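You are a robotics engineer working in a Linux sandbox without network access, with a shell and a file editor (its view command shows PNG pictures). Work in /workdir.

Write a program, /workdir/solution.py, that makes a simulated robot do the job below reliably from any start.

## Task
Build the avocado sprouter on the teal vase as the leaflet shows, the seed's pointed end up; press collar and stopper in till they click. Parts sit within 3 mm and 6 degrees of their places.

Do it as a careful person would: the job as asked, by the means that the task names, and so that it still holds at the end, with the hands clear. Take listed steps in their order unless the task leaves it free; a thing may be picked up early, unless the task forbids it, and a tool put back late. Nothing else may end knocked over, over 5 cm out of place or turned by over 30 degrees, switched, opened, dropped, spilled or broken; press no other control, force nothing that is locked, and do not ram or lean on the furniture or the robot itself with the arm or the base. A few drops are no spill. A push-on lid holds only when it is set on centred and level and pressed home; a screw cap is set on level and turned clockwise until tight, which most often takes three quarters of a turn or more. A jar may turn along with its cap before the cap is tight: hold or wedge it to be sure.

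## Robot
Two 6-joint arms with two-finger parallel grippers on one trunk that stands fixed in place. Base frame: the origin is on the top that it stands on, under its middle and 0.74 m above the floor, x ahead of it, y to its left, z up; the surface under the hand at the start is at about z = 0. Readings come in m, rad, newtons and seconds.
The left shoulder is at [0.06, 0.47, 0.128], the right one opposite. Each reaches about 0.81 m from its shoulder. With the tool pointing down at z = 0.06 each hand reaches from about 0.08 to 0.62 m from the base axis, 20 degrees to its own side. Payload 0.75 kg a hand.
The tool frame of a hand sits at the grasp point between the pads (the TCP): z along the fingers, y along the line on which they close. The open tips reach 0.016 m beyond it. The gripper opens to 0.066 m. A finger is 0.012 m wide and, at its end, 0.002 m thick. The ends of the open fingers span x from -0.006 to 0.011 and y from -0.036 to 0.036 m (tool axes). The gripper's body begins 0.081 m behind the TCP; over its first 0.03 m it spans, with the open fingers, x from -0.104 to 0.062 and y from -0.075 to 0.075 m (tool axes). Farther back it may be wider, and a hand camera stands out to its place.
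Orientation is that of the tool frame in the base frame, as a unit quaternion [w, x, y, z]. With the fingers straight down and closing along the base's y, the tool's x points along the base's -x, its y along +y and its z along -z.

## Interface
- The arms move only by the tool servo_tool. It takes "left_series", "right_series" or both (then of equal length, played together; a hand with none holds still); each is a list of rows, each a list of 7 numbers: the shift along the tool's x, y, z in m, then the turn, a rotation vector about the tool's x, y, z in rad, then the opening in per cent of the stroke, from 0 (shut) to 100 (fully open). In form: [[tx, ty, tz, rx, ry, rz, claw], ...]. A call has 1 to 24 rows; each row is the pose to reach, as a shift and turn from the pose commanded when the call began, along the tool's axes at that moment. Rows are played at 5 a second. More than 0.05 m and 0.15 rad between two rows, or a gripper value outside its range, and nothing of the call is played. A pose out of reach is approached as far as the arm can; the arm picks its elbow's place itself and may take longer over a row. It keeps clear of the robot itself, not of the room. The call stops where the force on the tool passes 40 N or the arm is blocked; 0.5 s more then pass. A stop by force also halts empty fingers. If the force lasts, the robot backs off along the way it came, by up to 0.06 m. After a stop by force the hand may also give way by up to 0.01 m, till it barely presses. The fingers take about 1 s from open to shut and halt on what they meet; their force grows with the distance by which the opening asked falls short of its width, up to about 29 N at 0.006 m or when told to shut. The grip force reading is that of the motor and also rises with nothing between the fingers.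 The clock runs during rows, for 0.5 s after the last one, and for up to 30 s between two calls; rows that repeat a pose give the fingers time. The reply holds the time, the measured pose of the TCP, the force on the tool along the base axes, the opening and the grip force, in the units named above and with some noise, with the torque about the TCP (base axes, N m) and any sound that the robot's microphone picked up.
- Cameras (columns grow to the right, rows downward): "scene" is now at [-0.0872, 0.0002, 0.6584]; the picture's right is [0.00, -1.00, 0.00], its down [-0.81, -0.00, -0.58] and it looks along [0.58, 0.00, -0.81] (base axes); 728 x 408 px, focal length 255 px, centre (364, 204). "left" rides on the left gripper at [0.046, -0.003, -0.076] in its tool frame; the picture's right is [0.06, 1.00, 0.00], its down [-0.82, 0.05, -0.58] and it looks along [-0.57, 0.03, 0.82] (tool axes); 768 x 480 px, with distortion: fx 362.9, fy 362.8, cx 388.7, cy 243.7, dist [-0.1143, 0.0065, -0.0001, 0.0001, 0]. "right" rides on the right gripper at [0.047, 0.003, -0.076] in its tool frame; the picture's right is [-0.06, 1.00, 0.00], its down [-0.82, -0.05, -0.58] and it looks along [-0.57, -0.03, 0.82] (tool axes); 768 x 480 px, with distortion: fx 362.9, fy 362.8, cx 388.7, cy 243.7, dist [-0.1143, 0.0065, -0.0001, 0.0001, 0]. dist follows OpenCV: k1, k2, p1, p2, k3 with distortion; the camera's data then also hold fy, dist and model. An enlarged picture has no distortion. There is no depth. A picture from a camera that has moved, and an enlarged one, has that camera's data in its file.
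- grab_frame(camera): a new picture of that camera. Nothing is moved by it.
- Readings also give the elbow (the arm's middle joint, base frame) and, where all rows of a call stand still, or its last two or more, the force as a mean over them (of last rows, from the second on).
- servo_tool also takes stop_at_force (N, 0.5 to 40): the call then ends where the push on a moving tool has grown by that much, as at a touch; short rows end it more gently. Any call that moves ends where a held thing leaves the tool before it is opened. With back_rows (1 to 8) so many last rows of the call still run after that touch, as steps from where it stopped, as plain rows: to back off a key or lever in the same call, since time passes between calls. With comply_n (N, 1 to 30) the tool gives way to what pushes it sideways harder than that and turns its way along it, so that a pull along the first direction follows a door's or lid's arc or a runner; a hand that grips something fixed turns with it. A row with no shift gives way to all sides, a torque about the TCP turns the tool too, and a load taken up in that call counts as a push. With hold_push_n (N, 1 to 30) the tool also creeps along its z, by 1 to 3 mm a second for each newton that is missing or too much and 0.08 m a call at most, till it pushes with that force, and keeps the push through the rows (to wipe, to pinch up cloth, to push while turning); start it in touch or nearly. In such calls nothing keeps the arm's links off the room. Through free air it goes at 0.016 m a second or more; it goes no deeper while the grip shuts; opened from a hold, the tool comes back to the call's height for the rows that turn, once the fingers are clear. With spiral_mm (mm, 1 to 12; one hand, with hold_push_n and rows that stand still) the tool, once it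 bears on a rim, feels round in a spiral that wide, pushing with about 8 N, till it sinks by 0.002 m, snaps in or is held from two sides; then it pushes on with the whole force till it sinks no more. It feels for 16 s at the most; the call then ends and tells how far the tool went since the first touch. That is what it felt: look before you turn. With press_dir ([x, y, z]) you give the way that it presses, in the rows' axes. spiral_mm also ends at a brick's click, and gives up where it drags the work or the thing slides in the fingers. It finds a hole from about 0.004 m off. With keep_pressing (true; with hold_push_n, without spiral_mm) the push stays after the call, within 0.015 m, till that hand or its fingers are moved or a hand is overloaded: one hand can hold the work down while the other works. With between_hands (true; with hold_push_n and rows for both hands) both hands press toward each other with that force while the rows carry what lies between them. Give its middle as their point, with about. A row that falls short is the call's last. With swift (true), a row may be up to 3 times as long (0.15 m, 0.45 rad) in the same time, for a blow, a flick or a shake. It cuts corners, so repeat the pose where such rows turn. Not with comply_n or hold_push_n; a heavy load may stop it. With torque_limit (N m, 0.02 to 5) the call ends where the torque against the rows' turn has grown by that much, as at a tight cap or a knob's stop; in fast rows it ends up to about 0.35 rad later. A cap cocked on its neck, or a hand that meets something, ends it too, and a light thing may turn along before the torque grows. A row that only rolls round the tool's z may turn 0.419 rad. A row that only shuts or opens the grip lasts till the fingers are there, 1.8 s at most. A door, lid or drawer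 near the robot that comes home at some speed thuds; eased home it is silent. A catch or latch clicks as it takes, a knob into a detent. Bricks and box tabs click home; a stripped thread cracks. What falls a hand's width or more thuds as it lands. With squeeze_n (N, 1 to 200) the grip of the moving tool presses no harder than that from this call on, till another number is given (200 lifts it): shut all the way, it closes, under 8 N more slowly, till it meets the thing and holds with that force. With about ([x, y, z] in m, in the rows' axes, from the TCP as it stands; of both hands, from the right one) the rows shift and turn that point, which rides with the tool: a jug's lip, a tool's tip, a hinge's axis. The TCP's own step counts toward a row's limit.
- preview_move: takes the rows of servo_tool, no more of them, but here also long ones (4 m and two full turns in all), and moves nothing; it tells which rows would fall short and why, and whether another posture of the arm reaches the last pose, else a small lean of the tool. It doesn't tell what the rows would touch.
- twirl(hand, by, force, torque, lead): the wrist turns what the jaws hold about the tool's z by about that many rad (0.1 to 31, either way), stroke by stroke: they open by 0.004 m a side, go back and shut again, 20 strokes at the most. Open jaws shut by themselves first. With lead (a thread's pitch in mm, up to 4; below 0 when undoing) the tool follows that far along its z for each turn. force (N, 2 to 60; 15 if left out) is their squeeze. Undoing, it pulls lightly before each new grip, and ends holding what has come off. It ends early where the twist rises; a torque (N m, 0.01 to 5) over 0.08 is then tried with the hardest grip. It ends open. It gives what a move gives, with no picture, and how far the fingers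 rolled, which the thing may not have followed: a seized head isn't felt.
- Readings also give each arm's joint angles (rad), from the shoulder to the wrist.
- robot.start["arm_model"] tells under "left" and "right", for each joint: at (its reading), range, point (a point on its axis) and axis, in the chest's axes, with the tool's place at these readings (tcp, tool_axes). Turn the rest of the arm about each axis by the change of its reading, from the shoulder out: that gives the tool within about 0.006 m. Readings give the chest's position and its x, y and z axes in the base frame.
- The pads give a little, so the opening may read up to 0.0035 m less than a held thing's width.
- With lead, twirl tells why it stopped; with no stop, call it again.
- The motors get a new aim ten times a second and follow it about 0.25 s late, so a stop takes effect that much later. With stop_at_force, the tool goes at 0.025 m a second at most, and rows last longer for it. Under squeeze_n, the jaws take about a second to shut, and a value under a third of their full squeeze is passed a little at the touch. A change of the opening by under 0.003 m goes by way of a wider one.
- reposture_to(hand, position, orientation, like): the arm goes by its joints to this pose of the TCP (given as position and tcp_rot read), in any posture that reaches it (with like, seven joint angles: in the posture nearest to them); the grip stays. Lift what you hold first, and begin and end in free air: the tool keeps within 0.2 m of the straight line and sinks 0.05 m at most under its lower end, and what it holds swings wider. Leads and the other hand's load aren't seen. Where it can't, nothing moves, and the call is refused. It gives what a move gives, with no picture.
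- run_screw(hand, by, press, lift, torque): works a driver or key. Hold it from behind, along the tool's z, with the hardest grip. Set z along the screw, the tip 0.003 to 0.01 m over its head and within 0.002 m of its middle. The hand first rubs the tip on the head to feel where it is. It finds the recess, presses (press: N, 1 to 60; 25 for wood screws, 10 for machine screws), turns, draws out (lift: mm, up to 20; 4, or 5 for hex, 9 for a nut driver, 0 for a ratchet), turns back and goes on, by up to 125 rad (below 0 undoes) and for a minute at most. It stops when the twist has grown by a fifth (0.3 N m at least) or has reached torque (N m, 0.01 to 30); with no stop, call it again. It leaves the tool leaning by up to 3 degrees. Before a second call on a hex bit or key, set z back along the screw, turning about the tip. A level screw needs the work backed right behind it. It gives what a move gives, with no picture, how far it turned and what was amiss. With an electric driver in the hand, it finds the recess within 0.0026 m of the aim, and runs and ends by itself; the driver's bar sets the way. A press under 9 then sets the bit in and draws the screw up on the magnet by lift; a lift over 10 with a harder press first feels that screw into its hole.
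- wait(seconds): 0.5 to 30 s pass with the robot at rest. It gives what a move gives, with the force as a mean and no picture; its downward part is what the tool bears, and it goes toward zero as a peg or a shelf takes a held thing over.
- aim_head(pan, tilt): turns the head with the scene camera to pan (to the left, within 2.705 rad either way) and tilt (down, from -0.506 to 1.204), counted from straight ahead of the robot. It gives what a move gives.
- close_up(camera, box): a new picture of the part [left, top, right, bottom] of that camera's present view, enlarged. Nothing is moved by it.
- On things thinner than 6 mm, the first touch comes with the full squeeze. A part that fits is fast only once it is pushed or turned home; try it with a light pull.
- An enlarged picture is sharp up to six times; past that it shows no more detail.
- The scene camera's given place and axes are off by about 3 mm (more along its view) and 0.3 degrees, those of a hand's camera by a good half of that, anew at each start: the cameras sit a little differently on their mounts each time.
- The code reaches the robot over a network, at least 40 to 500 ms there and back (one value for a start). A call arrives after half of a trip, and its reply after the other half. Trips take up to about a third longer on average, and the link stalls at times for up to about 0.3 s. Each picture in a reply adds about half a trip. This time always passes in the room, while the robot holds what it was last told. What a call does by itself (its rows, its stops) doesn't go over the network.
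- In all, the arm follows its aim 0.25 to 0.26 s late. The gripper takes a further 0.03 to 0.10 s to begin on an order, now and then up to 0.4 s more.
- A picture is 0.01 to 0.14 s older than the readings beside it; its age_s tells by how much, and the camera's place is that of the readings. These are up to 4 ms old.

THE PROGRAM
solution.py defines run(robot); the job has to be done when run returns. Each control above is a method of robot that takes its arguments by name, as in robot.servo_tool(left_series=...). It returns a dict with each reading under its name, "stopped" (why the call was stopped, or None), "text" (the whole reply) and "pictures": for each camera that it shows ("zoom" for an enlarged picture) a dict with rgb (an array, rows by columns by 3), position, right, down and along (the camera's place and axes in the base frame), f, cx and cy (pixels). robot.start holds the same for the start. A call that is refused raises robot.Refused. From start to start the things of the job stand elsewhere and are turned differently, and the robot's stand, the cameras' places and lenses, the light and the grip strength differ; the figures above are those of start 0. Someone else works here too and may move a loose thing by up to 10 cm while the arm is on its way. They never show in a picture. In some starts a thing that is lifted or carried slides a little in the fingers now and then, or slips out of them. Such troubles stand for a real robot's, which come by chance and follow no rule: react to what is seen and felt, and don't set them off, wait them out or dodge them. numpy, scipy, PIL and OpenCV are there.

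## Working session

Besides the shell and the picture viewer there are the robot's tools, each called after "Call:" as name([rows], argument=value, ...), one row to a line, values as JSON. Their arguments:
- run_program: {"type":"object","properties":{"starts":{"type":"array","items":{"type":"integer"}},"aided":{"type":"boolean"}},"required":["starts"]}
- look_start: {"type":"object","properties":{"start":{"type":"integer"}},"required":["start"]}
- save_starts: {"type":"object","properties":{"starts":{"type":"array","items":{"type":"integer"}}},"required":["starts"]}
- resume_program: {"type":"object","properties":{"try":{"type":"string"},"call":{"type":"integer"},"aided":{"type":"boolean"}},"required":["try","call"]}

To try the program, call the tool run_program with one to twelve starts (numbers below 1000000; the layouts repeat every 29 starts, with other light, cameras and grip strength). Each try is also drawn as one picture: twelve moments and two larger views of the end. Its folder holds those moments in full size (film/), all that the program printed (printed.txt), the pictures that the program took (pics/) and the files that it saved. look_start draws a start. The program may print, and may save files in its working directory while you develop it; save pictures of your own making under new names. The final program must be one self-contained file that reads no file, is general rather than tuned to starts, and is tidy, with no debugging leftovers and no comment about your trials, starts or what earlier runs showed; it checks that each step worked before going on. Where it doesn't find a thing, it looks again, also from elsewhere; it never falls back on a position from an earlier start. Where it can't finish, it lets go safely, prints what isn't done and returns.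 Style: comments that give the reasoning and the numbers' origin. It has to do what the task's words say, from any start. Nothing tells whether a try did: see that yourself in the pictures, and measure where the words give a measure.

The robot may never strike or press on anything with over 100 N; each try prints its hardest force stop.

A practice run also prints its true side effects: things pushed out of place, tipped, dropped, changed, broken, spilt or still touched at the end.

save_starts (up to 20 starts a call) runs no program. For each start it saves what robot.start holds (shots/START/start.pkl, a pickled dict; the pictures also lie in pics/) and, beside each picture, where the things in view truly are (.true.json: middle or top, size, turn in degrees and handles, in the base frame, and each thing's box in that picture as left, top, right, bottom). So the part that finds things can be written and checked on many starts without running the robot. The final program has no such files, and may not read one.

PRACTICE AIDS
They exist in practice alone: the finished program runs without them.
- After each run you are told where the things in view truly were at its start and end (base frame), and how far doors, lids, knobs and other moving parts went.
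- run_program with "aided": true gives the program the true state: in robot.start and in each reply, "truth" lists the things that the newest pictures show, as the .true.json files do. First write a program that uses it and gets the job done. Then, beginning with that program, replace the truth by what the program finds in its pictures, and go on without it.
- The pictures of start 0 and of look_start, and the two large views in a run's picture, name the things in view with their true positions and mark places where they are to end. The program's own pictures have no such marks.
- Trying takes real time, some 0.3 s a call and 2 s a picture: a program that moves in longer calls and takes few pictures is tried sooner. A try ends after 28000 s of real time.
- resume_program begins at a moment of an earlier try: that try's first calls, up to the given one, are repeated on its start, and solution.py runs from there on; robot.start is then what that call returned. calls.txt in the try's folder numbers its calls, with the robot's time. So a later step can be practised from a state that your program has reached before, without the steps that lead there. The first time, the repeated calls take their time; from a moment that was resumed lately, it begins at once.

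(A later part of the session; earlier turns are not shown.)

```bash
cd /workdir && ls && wc -l src/*.py && cat mk.sh && ls runs 2>/dev/null | tail -15
```

```text
__pycache__
dev
lay.py
mk.sh
mont.py
pics
runs
shots
solution.py
src
start0
   165 src/10_geometry.py
   133 src/20_shapes.py
    54 src/22_sections.py
   143 src/30_fit.py
   350 src/40_arm.py
   247 src/50_calib.py
   215 src/60_room.py
   130 src/70_survey.py
   209 src/80_scout.py
   144 src/85_plan.py
   355 src/90_job.py
  2145 total
#!/bin/sh
cd /workdir; cat src/*.py dev/tail.py "$@" > solution.py; python3 -m py_compile solution.py
032_start58
033_start58
034_start58
035_start58
036_start64
037_start58
037_start62
038_start58
038_start59
038_start60
038_start63
038_start67
038_start77
039_start77
040_start63
```

```bash
cd /workdir && cat src/90_job.py
```

```text
# ------------------------------------------------------------------ the job

# Newtons beyond the arm's friction: a touch, and a press that is twice what a catch needs.
TOUCH, PRESS = 4, 16
# A part counts as seated inside these, which leaves the task's 3 mm and 6 degrees room
# for the error of measuring.
SEATED = 2.3 * MM, 4.5 * DEG
# The fits have 0.6 to 0.8 mm of play, which the arm hits only by luck, so a part is stirred
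# as it meets the rim. For each peck: how far it is aimed towards the shoulder, since the arm
# yields outwards as it pushes down, and the radius of the stir.
PECKS = np.array([(0.6, 1.1), (1.2, 1.5), (0.2, 1.9)]) * MM
CENTRED = np.array([0.6, 0.6, 1.2]) * MM
# The openings that put both fingertips on a part's top; on the collar they clear the cradle.
SPANS = {COLLAR: 50.5 * MM, DOME: 17.5 * MM, STOPPER: 0.0}
ATTEMPTS = 12  # moves for any one part; righting and handing it over can take four


def seated(body, seat):
    return length(body.middle - seat.middle) < SEATED[0] and angle_between(body.axis, UP) < SEATED[1]


class Job:
    def __init__(self, robot):
        self.link = Link(robot)
        self.scout = Scout(self.link)
        self.room, self.arms = self.scout.room, self.scout.arms
        self.poise = None  # the arm that has last worked on the vase, and its tool's axes
        self.trying = None  # the hand pose of the step under way

    def carrier(self):
        return next((arm for arm in self.arms if arm.load), None)

    def clicks_due(self):
        return sum(shape in CLICKING for shape in self.room.built)

    # ---- measuring with the hand's camera

    def sight_load(self, arm, view):
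        """Measure how the held part now sits in the fingers."""
        p, R = arm.pose
        if arm.load.shape is SEED:
            # The pads, left and right in the picture, flatten its 34 mm by 1.3 mm.
            view = view.narrowed(p + R @ PAD, 0.962)
        # It can slide along the pads and swing about the line between them.
        body = refit(arm.load.carried(p, R), [view], R * [MM, 0.5 * MM, 0.7 * MM],
                     R * [DEG, 1.5 * DEG, DEG], np.outer(np.arange(-30, 31, 10) * DEG, R[:, 1]),
                     plane=R.T[::2])
        show(view, [body], "load")  # DEBUG
        log("  load", np.round((body.within(p, R).middle - arm.load.middle) / MM, 1), np.round(np.cross(arm.load.axis, body.within(p, R).axis) / DEG, 1), round(body.score, 2), arm.width, truth(body))  # DEBUG
        if not arm.holding:
            raise Setback(f"the {body.shape.name} slipped out of the fingers")
        if body.score > 0.7 * FOUND:
            arm.load = body.within(p, R)

    def look_past_load(self, arm, target):
        """A picture of the held part and of where it goes, with the part measured and masked."""
        view = arm.look_at(arm.load.carried(*arm.pose), Body(COLLAR, target.p))
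        self.sight_load(arm, view)
        if not target.shape.glass:
            view.open[grown(view.covered(arm.load.carried(*arm.pose).surface()), 2)] = 0
        return view

    def sight_pile(self, member, views):
        """Find the pile, and then within its play this member of it."""
        room = self.room
        pile = refit(room.pile(), views, np.array([2, 2, 1]) * MM, 0.15 * DEG, [0 * UP], room.perched())
        show(views[-1], [pile], "seat")  # DEBUG
        if pile.score < FOUND:
            raise Setback("the vase is no longer where it was")
        room.enter(pile)
        found = fit(room.bodies[member], views, np.array([0.6, 0.6, 0.2]) * MM, 0.15 * DEG, MM,
                    room.near(member, pile.p))
        log("  seat", member.name, np.round(pile.p / MM, 1), round(pile.score, 2), np.round((found.p - room.bodies[member].p) / MM, 1), round(found.score, 2), truth(found))  # DEBUG
        room.enter(found)

    def sight_seat(self, shape, views):
        self.sight_pile(SEATS[shape][0], views)
        return self.room.seat(shape)

    def inspect(self, arm, R):
        """Look at the next part on the vase, and count it as built if it is in its seat."""
        room, self.poise = self.room, (arm, R)
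        shape = PARTS[len(room.built)]
        view = arm.look_at(room.seat(shape), Body(COLLAR, room.seat(shape).at(-0.01)))
        seat, body = self.sight_seat(shape, [view]), self.scout.on_pile(shape, view)
        show(view, [body], "set")  # DEBUG
        log("  set", np.round((body.middle - seat.middle) / MM, 1), np.round(body.axis[:2] / DEG, 1), round(body.score, 2), truth(body))  # DEBUG
        if body.score < FOUND:
            raise Setback(f"the {shape.name} is not on the vase")
        room.enter(body)
        if shape in CLICKING:
            # Until it is pressed, a part rests on its catch, 1.2 mm high.
            home = self.link.clicks > self.clicks_due() or seated(body, Body(shape, seat.at(1.2 * MM)))
        else:
            home = seated(body, seat)
        if home:
            room.enter(Body(shape, np.r_[body.middle[:2], seat.p[2]]))
            room.built.append(shape)
        else:  # DEBUG
            note("  NOT SEATED", shape.name)  # DEBUG
        return home

    # ---- taking and setting parts

    def pick(self, arm, body, R, wary):
        """Take a loose part with the tool's axes near R and lift it clear. Tells whether it
        has; a close look may show that another grip is needed, or none."""
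        shape, scout, room = body.shape, self.scout, self.room
        arm.opening, self.trying = STROKE, (grip_place(body, R), R)
        scout.go(arm, arm.inverse(grip_place(body, R) - R[:, 2] * standoff(shape), R), wary)
        scout.calibration.learn(arm, arm.look())
        if body not in room.perched():
            view = arm.look_at(body)
            room.enter(scout.recognise(body, view, 12 * MM))
            show(view, [room.bodies[shape]], "standoff")  # DEBUG
        elif self.inspect(arm, R):
            return False
        found = room.bodies[shape]
        log("  standoff", np.round((found.middle - body.middle) / MM, 1), np.round(found.axis, 2), round(found.score, 2), truth(found))  # DEBUG
        if found.score < FOUND:
            raise Setback(f"the {shape.name} is no longer where it was")
        if angle_between(found.axis, body.axis) > 25 * DEG:
            return False
        # The pads close square to the part's axis, however it leans or lies.
        R = swing(R[:, 1], unit(R[:, 1] - found.axis * (found.axis @ R[:, 1]))) @ R
        p = grip_place(found, R)
        near = p - 0.6 * R[:, 2] * standoff(shape)
        arm.opening = jaws_for(shape)
        arm.glide(near, R)
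        arm.settle(arm.tip((near, R)), R, 2 * MM)
        arm.glide(p + 1.5 * MM * UP, R, 0.025)
        log("  arrive", np.round((arm.pose[0] - p) / MM, 1))  # DEBUG
        arm.settle(arm.tip((p, R)), R, 0.8 * MM)
        arm.grip(0.0)
        log("  width", arm.width)  # DEBUG
        if not -6 * MM < arm.width - 2 * shape.radius < 2 * MM:
            arm.grip(jaws_for(shape))
            raise Setback(f"the fingers did not close on the {shape.name}")
        arm.load = room.bodies.pop(shape).within(*arm.pose)
        arm.load.p[1] -= arm.load.middle[1]  # closing centres it
        arm.glide(arm.pose[0] + (lift_over(room, found) + 20 * MM) * UP, R)
        self.sight_load(arm, arm.look_at(arm.load.carried(*arm.pose)))
        return True

    @staticmethod
    def aim_for(arm, target, R):
        """The hand's pose, near the axes R, that brings the held part to the target."""
        if angle_between(R @ arm.load.axis, target.axis) > 10 * DEG:
            raise Slid(f"the {target.shape.name} has swung in the fingers")
        R = swing(R @ arm.load.axis, target.axis) @ R
        return target.p - R @ arm.load.p, R

    def lower(self, arm, goal, R, stir=0.0, push=TOUCH, clicks=1):
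        """Bring the tip down to goal in short steps that keep it centred, or until it meets
        that push or so many more catches click. Gives the height that is left."""
        clicks += self.link.clicks
        friction, lead, height = arm.force[2], arm.aim - arm.read, np.inf
        for _ in range(20):
            miss = goal - arm.tip()
            if height + miss[2] > MM:  # still sinking freely
                friction, lead = min(arm.force[2], friction + 2), arm.aim - arm.read
            height = -miss[2]
            log("   lower", np.round(-miss / MM, 1), "tilt", round(arm.tilt(arm.joints, R) / DEG, 1), "push", round(arm.force[2] - max(friction, 2), 1), self.link.clicks)  # DEBUG
            if height < 0.7 * MM or arm.force[2] > max(friction, 2) + push or self.link.clicks >= clicks:
                break
            arm.nudge(np.r_[0.5 * miss[:2], -np.clip(height, 1.2 * MM, 3 * MM)], R, stir)
        # Left pressing, the hand would jump down as the fingers open.
        if arm.force[2] > friction + 1.5:
            arm.play([arm.read + lead] * 2)
        return height

    def let_go(self, arm, R):
        shape = arm.load.shape
        self.room.enter(arm.load.carried(*arm.pose))
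        arm.load = None
        arm.grip(jaws_for(shape))
        arm.glide(arm.pose[0] - R[:, 2] * standoff(shape), R, 0.03)

    def set_down(self, arm, target, wary):
        """Put the held part on the table."""
        R = best_setting(self.room, arm, arm.load, target)[1]
        p, R = self.trying = self.aim_for(arm, target, R)
        self.scout.go(arm, arm.inverse(p + 20 * MM * UP, R), wary)
        self.look_past_load(arm, target)
        p, R = self.aim_for(arm, target, R)
        arm.glide(p + 5 * MM * UP, R, 0.025)
        self.lower(arm, target.p, R)
        self.let_go(arm, R)

    def peck(self, arm, seat, R, inward, stir):
        """One try at bringing the held part into its seat. Tells whether it is in."""
        log("  peck", seat.shape.name, inward, stir)  # DEBUG
        if seat.shape is SEED:  # its bowl is wide and does not centre it
            self.lower(arm, seat.at(3 * MM), R)
            arm.settle(seat.at(2 * MM), R, CENTRED)
            return self.lower(arm, seat.p, R) < 1.5 * MM and length((arm.tip() - seat.p)[:2]) < 1.2 * MM
        mouth = seat.at(plug_depth(seat.shape)) - inward * heading(arm.joints[0])
        arm.settle(mouth + 2 * MM * UP, R, CENTRED)
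        # A part that has only met the chamfer stops within 2 mm of the rim.
        if self.lower(arm, mouth - 4.2 * MM * UP, R, stir) > 1.2 * MM:
            return False
        # Pressed through the grip, a catch is levered open again, so the part stops short of it.
        self.lower(arm, np.r_[arm.tip()[:2], seat.p[2] + 1.5 * MM * (seat.shape in CLICKING)], R)
        return (arm.tip() - seat.p)[2] < 3.5 * MM

    def mount(self, arm, seat):
        """Put the held part in its seat, and see whether it has stayed there."""
        shape, room = seat.shape, self.room
        p, R = self.trying = self.aim_for(arm, seat, best_setting(room, arm, arm.load, seat)[1])
        rise, depth = lift_over(room, seat), plug_depth(shape)
        # The hand first stands where the camera has the whole rim in view beside the part.
        hover = p + UP * (rise + 15 * MM)
        aside = np.clip((seat.at(depth) - hover) @ R[:, 0] - 0.022, -0.035, 0.035) * R[:, 0] * [1, 1, 0]
        postures = arm.inverse(hover + np.outer([1, 0.5, 0], aside), R)
        self.scout.go(arm, [*postures[room.admits(arm, postures, 8 * MM)], postures[-1]][0])
        overview = self.look_past_load(arm, seat)
        seat = self.sight_seat(shape, [overview])
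        p, R = self.aim_for(arm, seat, R)
        arm.glide(p + UP * (rise + 10 * MM), R)
        arm.settle(seat.at(rise + 10 * MM), R, 2.5 * MM)
        # From this posture the elbow and wrist alone bring the part home, upright.
        entry = arm.flexed(arm.inverse(p, R), UP * (depth + 5 * MM))
        if arm.tilt(entry, R) > MOST_TILT:
            entry = arm.inverse(p + UP * (depth + 5 * MM), R)
        arm.glide(*arm.forward(entry), 0.025)
        for inward, stir in PECKS:
            arm.settle(seat.at(depth + 5 * MM), R, 3 * MM)
            seat = self.sight_seat(shape, [overview, self.look_past_load(arm, seat)])
            R = self.aim_for(arm, seat, R)[1]
            self.args = arm, seat, R, depth  # DEBUG
            snapshot(self)  # DEBUG
            if self.peck(arm, seat, R, inward, stir):
                self.let_go(arm, R)
                self.inspect(arm, R)
                return
            note("  peck failed", shape.name, np.round((arm.tip() - seat.p) / MM, 1))  # DEBUG
        arm.glide(arm.pose[0] + UP * (rise + 10 * MM), R, 0.025)
        room.shunned.append(self.trying)

    def press(self):
        """Press on the pile with the fingertips until its catches have clicked."""
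        room, (arm, R) = self.room, self.poise
        shape = [shape for shape in room.built if shape in SPANS][-1]
        tip = min(FINGER[:2] @ R.T, key=lambda corner: corner[2])
        summit = room.bodies[room.built[-1]].at(room.built[-1].height)
        self.scout.go(arm, arm.inverse(summit + 18 * MM * UP - tip, R))
        self.sight_pile(shape, [arm.look_at(room.bodies[shape], Body(COLLAR, summit - 0.03 * UP))])
        p = room.bodies[shape].at(shape.height) - tip
        arm.grip(SPANS[shape])
        arm.glide(p + 8 * MM * UP, R, 0.025)
        top = arm.tip((p, R))
        arm.settle(top + 5 * MM * UP, R, 1.5 * CENTRED)
        self.lower(arm, top - 4 * MM * UP, R, 0.0, PRESS, self.clicks_due() - self.link.clicks)
        arm.glide(summit + 25 * MM * UP - tip, R, 0.025)

    # ---- the order of work

    def advance(self, wary):
        """One move of the next part towards its seat."""
        room, shape, arm = self.room, PARTS[len(self.room.built)], self.carrier()
        if arm is None:
            self.stand_clear()
            if wary:
                self.scout.confirm()
            body = room.where(shape)
            move = plan_move(room, holds_on(room, body), room.seat(shape))
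            arm = move.arm
            note(shape.name, arm.side, round(move.cost, 2), "pitch", round(np.arcsin(move.R[2, 0]) / -DEG), np.round(move.target.p, 3))  # DEBUG
            if not self.pick(arm, body, move.R, wary):
                return
        self.deliver(arm, room.seat(shape) if arm.load.shape is shape else None, wary)

    def deliver(self, arm, seat, wary):
        """Bring the held part to this seat if there is one and the hold serves, else to the table."""
        target = plan_move(self.room, [Move(0, arm, None, arm.load, None)], seat).target
        if target is seat:
            self.mount(arm, seat)
        else:
            self.set_down(arm, target, wary)

    def stand_clear(self):
        for arm in self.arms:
            self.scout.park(arm)

    def regroup(self):
        """After a setback: both arms out of the way, and a fresh look at everything."""
        if arm := self.carrier():
            arm.grip(0.0)
            if not arm.holding:
                arm.load = None
        self.stand_clear()
        self.scout.survey()
        self.scout.look_round()

    def complete(self):
        """The last look, with the hands clear."""
        self.stand_clear()
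        view = self.scout.zoom_on(self.room.pile())
        self.sight_pile(VASE, [view])
        self.scout.take_stock(view)
        for shape in self.room.built:  # DEBUG
            body = self.scout.on_pile(shape, view)  # DEBUG
            log("final", shape.name, np.round((body.middle - self.room.seat(shape).middle) / MM, 1), np.round(body.axis[:2] / DEG, 1), round(body.score, 2), truth(body))  # DEBUG
        return len(self.room.built) == len(PARTS)

    def build(self):
        """Work until all is done or one step has failed too often; gives the last setback."""
        room, attempts, upset, trouble = self.room, Counter(), False, None
        while max(attempts.values(), default=0) < ATTEMPTS:
            stage = len(room.built), self.link.clicks < self.clicks_due()
            attempts[stage] += 1
            self.trying = None
            try:
                if not any(arm.calibrated for arm in self.arms):
                    self.scout.begin()
                elif upset:
                    self.regroup()
                upset = False
                snapshot(self)  # DEBUG
                if self.link.clicks < self.clicks_due() and attempts[stage] <= 3 and not self.carrier():
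                    note("press")  # DEBUG
                    self.press()
                elif len(room.built) < len(PARTS):
                    self.advance(wary=attempts[stage] < ATTEMPTS - 3)
                elif self.complete():
                    return None
            except Setback as setback:
                note("Setback:", setback)  # DEBUG
                upset, trouble = not isinstance(setback, Slid), setback
                if upset and self.trying:
                    room.shunned.append(self.trying)
        return trouble

    def wind_up(self, trouble):
        """Put down whatever is still held, clear the hands away and tell what is not done."""
        for _ in range(3):
            with suppress(Setback):
                if (arm := self.carrier()) and arm.holding:
                    self.deliver(arm, None, False)
                self.stand_clear()
        undone = [f"the {shape.name} is not in its place" for shape in PARTS[len(self.room.built):]]
        if self.link.clicks < self.clicks_due():
            undone.append("a catch has not clicked")
        if trouble:
            undone.append(f"last setback: {trouble}")
        print("Not done: " + "; ".join(undone) if undone else "The sprouter is built.")


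def run(robot):
    robot = Spy(robot)  # DEBUG
    job = Job(robot)
    robot.job = job  # DEBUG
    job.wind_up(job.build())
```

```bash
cd /workdir && cat src/10_geometry.py src/20_shapes.py src/22_sections.py
```

```text
from collections import Counter, namedtuple
from contextlib import suppress
from copy import copy
from itertools import product

import cv2
import numpy as np
from scipy.spatial.transform import Rotation

MM = 0.001
DEG = np.pi / 180
UP = np.array([0.0, 0.0, 1.0])
LEVEL = np.eye(3)[:2]


class Setback(Exception):
    """A step did not work; the job looks at the table afresh and tries again."""


class Slid(Setback):
    """The held part has shifted in the fingers; only its move needs planning again."""


# ------------------------------------------------------------------ geometry

def turn(vector):
    """Rotation matrices of rotation vectors."""
    vector = np.asarray(vector, float)
    return Rotation.from_rotvec(vector.reshape(-1, 3)).as_matrix().reshape(vector.shape + (3,))


def turn_vector(matrix):
    return Rotation.from_matrix(matrix).as_rotvec()


def about_y(angle):
    return turn(np.multiply.outer(angle, [0.0, 1.0, 0.0]))


def about_z(angle):
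    return turn(np.multiply.outer(angle, UP))


def apply(matrices, vectors):
    return np.einsum("...ij,...j->...i", matrices, vectors)


def length(vectors):
    return np.linalg.norm(vectors, axis=-1)


def unit(vectors):
    return vectors / np.maximum(length(vectors), 1e-12)[..., None]


def angle_between(a, b):
    return np.arctan2(length(np.cross(a, b)), a @ b)


def swing(a, b):
    """The smallest rotation that takes direction a to direction b."""
    axis = np.cross(a, b)
    if length(axis) < 1e-9:
        axis = np.cross(a, np.eye(3)[np.argmin(np.abs(a))])
    return turn(unit(axis) * angle_between(a, b))


def heading(angle):
    """Level unit vectors, counted from straight ahead towards the left."""
    return np.stack([np.cos(angle), np.sin(angle), 0 * angle], -1)


def bearing(vector):
    return np.arctan2(vector[1], vector[0])


def on_plane(origin, rays, z=0.0):
    """Where rays meet the level plane at height z."""
    return origin + rays * ((z - origin[..., 2]) / np.minimum(rays[..., 2], -1e-3))[..., None]


def level_grid(low, count, step, z=0.0):
    """Points of a level grid; rows run along x and columns along y."""
    x, y = np.meshgrid(low[0] + step * np.arange(count[0]),
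                       low[1] + step * np.arange(count[1]), indexing="ij")
    return np.stack([x, y, np.full_like(x, z)], -1)


# ------------------------------------------------------------------ pictures

def sample(image, pixels):
    """Interpolated values at a 2-D array of (column, row) places; zero outside."""
    return cv2.remap(image, pixels.astype(np.float32), None, cv2.INTER_LINEAR)


def blur(image, sigma):
    return cv2.GaussianBlur(image, (0, 0), sigma)


def disc(radius):
    return cv2.getStructuringElement(cv2.MORPH_ELLIPSE, (2 * int(radius) + 1,) * 2)


def grown(mask, radius):
    return cv2.dilate(np.uint8(mask), disc(radius)) > 0


class View:
    """A picture with its camera; p and R are replaced by the calibrated pose."""

    def __init__(self, picture):
        self.rgb = picture["rgb"]
        self.log = np.log(self.rgb.astype(np.float32) + 12)  # the offset tames grain in the dark
        self.p = np.array(picture["position"], float)
        axes = np.array([picture[key] for key in ("right", "down", "along")]).T
        self.R = Rotation.from_matrix(axes).as_matrix()
        self.focal = np.array([picture["f"], picture.get("fy", picture["f"])])
        self.centre = np.array([picture["cx"], picture["cy"]]) - 0.5
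        self.radial = np.array(picture.get("dist", np.zeros(5)))[[0, 1, 4]]
        self.size = np.array(self.rgb.shape[1::-1])
        # 1 where the picture can be used: off its border and not behind the fingers.
        self.open = np.zeros(self.rgb.shape[:2], np.float32)
        self.open[3:-3, 3:-3] = 1

    def _stretch(self, xy):
        # The lens polynomial folds back far outside the picture, hence the cap.
        r2 = np.minimum((xy * xy).sum(-1, keepdims=True), 3.0)
        return 1 + r2 * (self.radial[0] + r2 * (self.radial[1] + r2 * self.radial[2]))

    def project(self, points, pose=None):
        p, R = pose or (self.p, self.R)
        local = (points - p) @ R
        xy = local[..., :2] / np.maximum(local[..., 2:], 1e-3)
        if self.radial.any():
            xy = xy * self._stretch(xy)
        return xy * self.focal + self.centre

    def rays(self, pixels):
        seen = (np.asarray(pixels, float) - self.centre) / self.focal
        xy = seen
        for _ in range(12):
            xy = seen / self._stretch(xy)
        return unit(np.concatenate([xy, np.ones_like(xy[..., :1])], -1)) @ self.R.T

    def scale(self, point):
        """Pixels per metre at a point."""
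        return self.focal[0] / max((point - self.p) @ self.R[:, 2], 0.02)

    def narrowed(self, point, share):
        """The same picture, for a thing at this point that has only this share of its width."""
        view = copy(self)
        view.focal = self.focal * [share, 1]
        view.centre = self.centre + self.project(point) - view.project(point)
        return view

    def shows(self, points):
        if not len(points):
            return np.zeros(0, bool)
        return sample(self.open, self.project(points[None]))[0] > 0.99

    def covered(self, points):
        """The pixels inside the outline of a cloud of points."""
        pixels = np.clip(self.project(np.reshape(points, (-1, 3))), -5000, 5000)
        mask = np.zeros(self.open.shape, np.uint8)
        return cv2.fillConvexPoly(mask, cv2.convexHull(np.int32(pixels.round())), 1) > 0


# ------------------------------------------------------------------ the parts

class Shape:
    """A turned part. Its half section is a closed run of strokes of (radius, height) in mm,
    from the foot up the outside; a stroke is smooth, and strokes meet in visible creases."""

    def __init__(self, name, strokes, faint=(), glass=False):
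        self.name, self.glass = name, glass
        strokes = [np.array(stroke, float).reshape(-1, 2) * MM for stroke in strokes]
        self.section = np.concatenate(strokes)
        self.radius, self.height = self.section.max(0)
        # Stacked drums (radius, low, high) that hold the part, for keeping clear of it.
        outside = self.section[:np.argmax(self.section[:, 1]) + 1]
        levels = np.linspace(0, self.height, 2 + int(self.height / 0.025))
        self.drums = [(np.interp(np.linspace(low, high, 9), *outside.T[::-1]).max(), low, high)
                      for low, high in zip(levels, levels[1:])]
        ends = [stroke[:1] for stroke in strokes[1:] + strokes[:1]]
        self.flanks = [self._flank(np.concatenate(pair)) for pair in zip(strokes, ends)]
        # Inner walls have an outline only in glass.
        self.flanks = [flank for flank in self.flanks if glass or flank[1][:, 0].max() > 0]
        self.creases = [stroke[0] for i, stroke in enumerate(strokes)
                        if stroke[0, 0] > 0 and i not in faint]

    def _flank(self, corners):
        """Points and outward normals along one stroke."""
        sides = np.diff(corners, axis=0)
        run = np.r_[0, np.cumsum(length(sides))]
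        count = max(1, int(run[-1] / (self.radius / 14)))
        at = (np.arange(count) + 0.5) * run[-1] / count
        normals = unit(sides[:, ::-1] * [1, -1])
        middles = (run[1:] + run[:-1]) / 2
        return (np.stack([np.interp(at, run, c) for c in corners.T], -1),
                unit(np.stack([np.interp(at, middles, c) for c in normals.T], -1)))

    def edges(self, eye):
        """Points on the creases and the outline seen from eye, and the way across each edge."""
        ring = heading(np.linspace(0, 2 * np.pi, 72, endpoint=False))
        reach, ahead = np.hypot(*eye[:2]) + 1e-9, bearing(eye)
        points, across = [], []
        for radius, height in self.creases:
            points.append(ring * radius + UP * height)
            across.append(unit(np.cross(np.cross(UP, ring), eye - points[-1])))
        for place, normal in self.flanks:
            # The outline is where the surface turns away from the eye. It is sought round
            # the axis where it runs lengthwise, and along the section where it runs round.
            level = (normal * place).sum(1) - normal[:, 1] * eye[2]
            cosine = level / (reach * normal[:, 0] + 1e-12)
            rows = np.flatnonzero(np.abs(cosine) < 1)
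            found = [(place[rows], normal[rows], heading(ahead + side * np.arccos(cosine[rows])))
                     for side in (-1, 1)]
            facing = np.outer(normal[:, 0], ring @ eye) - level[:, None]
            rows, columns = np.nonzero(facing[1:] * facing[:-1] < 0)
            share = facing[rows, columns] / (facing[rows, columns] - facing[rows + 1, columns])
            found.append((place[rows] + share[:, None] * (place[rows + 1] - place[rows]),
                          unit(normal[rows] + normal[rows + 1]), ring[columns]))
            for at, out, way in found:
                points.append(way * at[:, :1] + UP * at[:, 1:])
                across.append(way * out[:, :1] + UP * out[:, 1:])
        return np.concatenate(points), np.concatenate(across)

    def hides(self, points, eye):
        """Whether the wall lies between each point and the eye (ray against cone, side by side)."""
        if self.glass:
            return np.zeros(len(points), bool)
        way = unit(eye - points)
        r0, z0 = self.section.T
        dr, dz = (np.roll(self.section, -1, 0) - self.section).T
        dz = np.where(np.abs(dz) < 1e-6, 1e-6, dz)
        start, growth = r0 + (points[:, 2:] - z0) * dr / dz, way[:, 2:] * dr / dz
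        a = (way[:, :2] ** 2).sum(1, keepdims=True) - growth ** 2
        b = (way[:, :2] * points[:, :2]).sum(1, keepdims=True) - start * growth
        c = (points[:, :2] ** 2).sum(1, keepdims=True) - start ** 2
        square = b * b - a * c
        hidden = np.zeros(len(points), bool)
        for side in (-1, 1):
            far = (-b + side * np.sqrt(np.abs(square))) / (a + 1e-12)
            share = (points[:, 2:] + far * way[:, 2:] - z0) / dz
            # Grazing hits are the outline itself, not something in front of it.
            steep = square > (0.2 * (r0 + share * dr)) ** 2 * (1 + (dr / dz) ** 2)
            hidden |= (steep & (far > 0.3 * MM) & (share >= 0) & (share <= 1)).any(1)
        return hidden


class Body:
    """A part with the middle of its foot at p and its axis pointing to its top."""

    def __init__(self, shape, p, axis=UP, score=0.0):
        self.shape, self.p, self.axis = shape, np.array(p, float), unit(np.array(axis, float))
        self.score = float(score)  # the share of its edges that the pictures confirmed

    def at(self, height):
        return self.p + self.axis * height

    @property
    def middle(self):
        return self.at(self.shape.height / 2)

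    def carried(self, p, R):
        """The body, given in the frame (p, R), in the frame outside."""
        return Body(self.shape, p + R @ self.p, R @ self.axis, self.score)

    def within(self, p, R):
        """The body in the frame (p, R)."""
        return self.carried(-R.T @ p, R.T)

    def surface(self):
        ring = heading(np.arange(24) * np.pi / 12) @ swing(UP, self.axis).T
        section = self.shape.section[:, None]
        return (self.p + section[..., :1] * ring + section[..., 1:] * self.axis).reshape(-1, 3)

    def hides(self, points, eye):
        R = swing(UP, self.axis)
        return self.shape.hides((points - self.p) @ R, (eye - self.p) @ R)

    def facing(self, eye):
        """The edges that the body itself does not hide from the eye."""
        R = swing(UP, self.axis)
        points, across = self.shape.edges((eye - self.p) @ R)
        keep = ~self.shape.hides(points, (eye - self.p) @ R)
        return self.p + points[keep] @ R.T, across[keep] @ R.T

    def edges(self, view, others=()):
        """The edges that this view can show."""
        points, across = self.facing(view.p)
        keep = view.shows(points)
        for body in others:
            keep[keep] = ~body.hides(points[keep], view.p)
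        return points[keep], across[keep]

    def share_seen(self, view, others=()):
        return len(self.edges(view, others)[0]) / max(len(self.facing(view.p)[0]), 1)


# The kit's half sections, measured in calibrated pictures from several sides.
VASE = Shape("vase", [(0, 0), [(38, 0), (44, 10), (47.2, 22), (47.5, 38), (45.5, 56), (40.9, 76),
                               (33.5, 94), (30.1, 103.5)],
                      (29.5, 112), (24.9, 110.3), (24.9, 100), (0, 100)], faint=(1, 4))
COLLAR = Shape("collar", [(20.6, 0), (22.4, 0), (24.3, 2), (24.3, 8.3), (28.9, 8.3), (28.8, 22),
                          (21.6, 22), (20.6, 21.2)], faint=(3, 6))
CRADLE = Shape("cradle", [(4, 0), (17.6, 0), (19.8, 2), (19.8, 8.8), (23.6, 8.8), (23.6, 17.9),
                          (22.8, 19), (19.6, 19), (13, 6), (4, 6)], faint=(2, 3))
SEED = Shape("seed", [(0, 0), [(7.5, 0), (11.8, 2.5), (14.9, 7), (16.5, 13), (17, 19), (16.1, 26),
                               (13.8, 33), (9.8, 39), (5, 43), (2, 44.1)], (0, 44.4)], faint=(1,))
DOME = Shape("dome", [(24.4, 0), [(27.5, 0), (27.5, 51), (26.9, 55), (24.1, 63), (17.8, 70)],
                      (11.1, 75), (11.1, 83), (8.1, 83),
                      [(8.1, 73.3), (15.6, 68), (21.4, 62), (23.7, 54), (24.3, 50)]],
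             faint=(2,), glass=True)
STOPPER = Shape("stopper", [(0, 0), (5.8, 0), (7.4, 2), (7.4, 9.1), (13, 9.1), (13, 21.1), (11, 23),
                            (0, 23)], faint=(2, 3))
PARTS = (COLLAR, CRADLE, SEED, DOME, STOPPER)  # in the leaflet's order
CLICKING = (COLLAR, STOPPER)
# What centres each part, and how high its foot then stands over that thing's foot.
SEATS = {COLLAR: (VASE, 103.5 * MM), CRADLE: (COLLAR, 13.2 * MM), SEED: (CRADLE, 6 * MM),
         DOME: (CRADLE, 8.8 * MM), STOPPER: (DOME, 73.9 * MM)}
# How far down each part the fingertips reach: 2 mm short of the rim that it sinks into,
# and on the dome to the straight wall just above its centre of mass.
TIP_HEIGHTS = {COLLAR: 11 * MM, CRADLE: 10.8 * MM, SEED: 15.2 * MM, DOME: 39 * MM,
               STOPPER: 11.3 * MM}


class Pile:
    """The vase with some parts in their seats, as one shape."""
    name, radius, height = VASE.name, VASE.radius, VASE.height

    def __init__(self, parts):
        self.members = {VASE: Body(VASE, np.zeros(3))}
        for shape in parts:
            support, height = SEATS[shape]
            self.members[shape] = Body(shape, self.members[support].at(height))
        self.section = np.concatenate([shape.section + body.p[1:]
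                                       for shape, body in self.members.items()])

    def edges(self, eye):
        found = [(body.p, *shape.edges(eye - body.p)) for shape, body in self.members.items()]
        return (np.concatenate([p + points for p, points, _ in found]),
                np.concatenate([across for _, _, across in found]))

    def hides(self, points, eye):
        return np.any([body.hides(points, eye) for body in self.members.values()], 0)


def plug_depth(shape):
    """How far below its support's top a seated part's foot is."""
    support, height = SEATS[shape]
    return support.height - height
```

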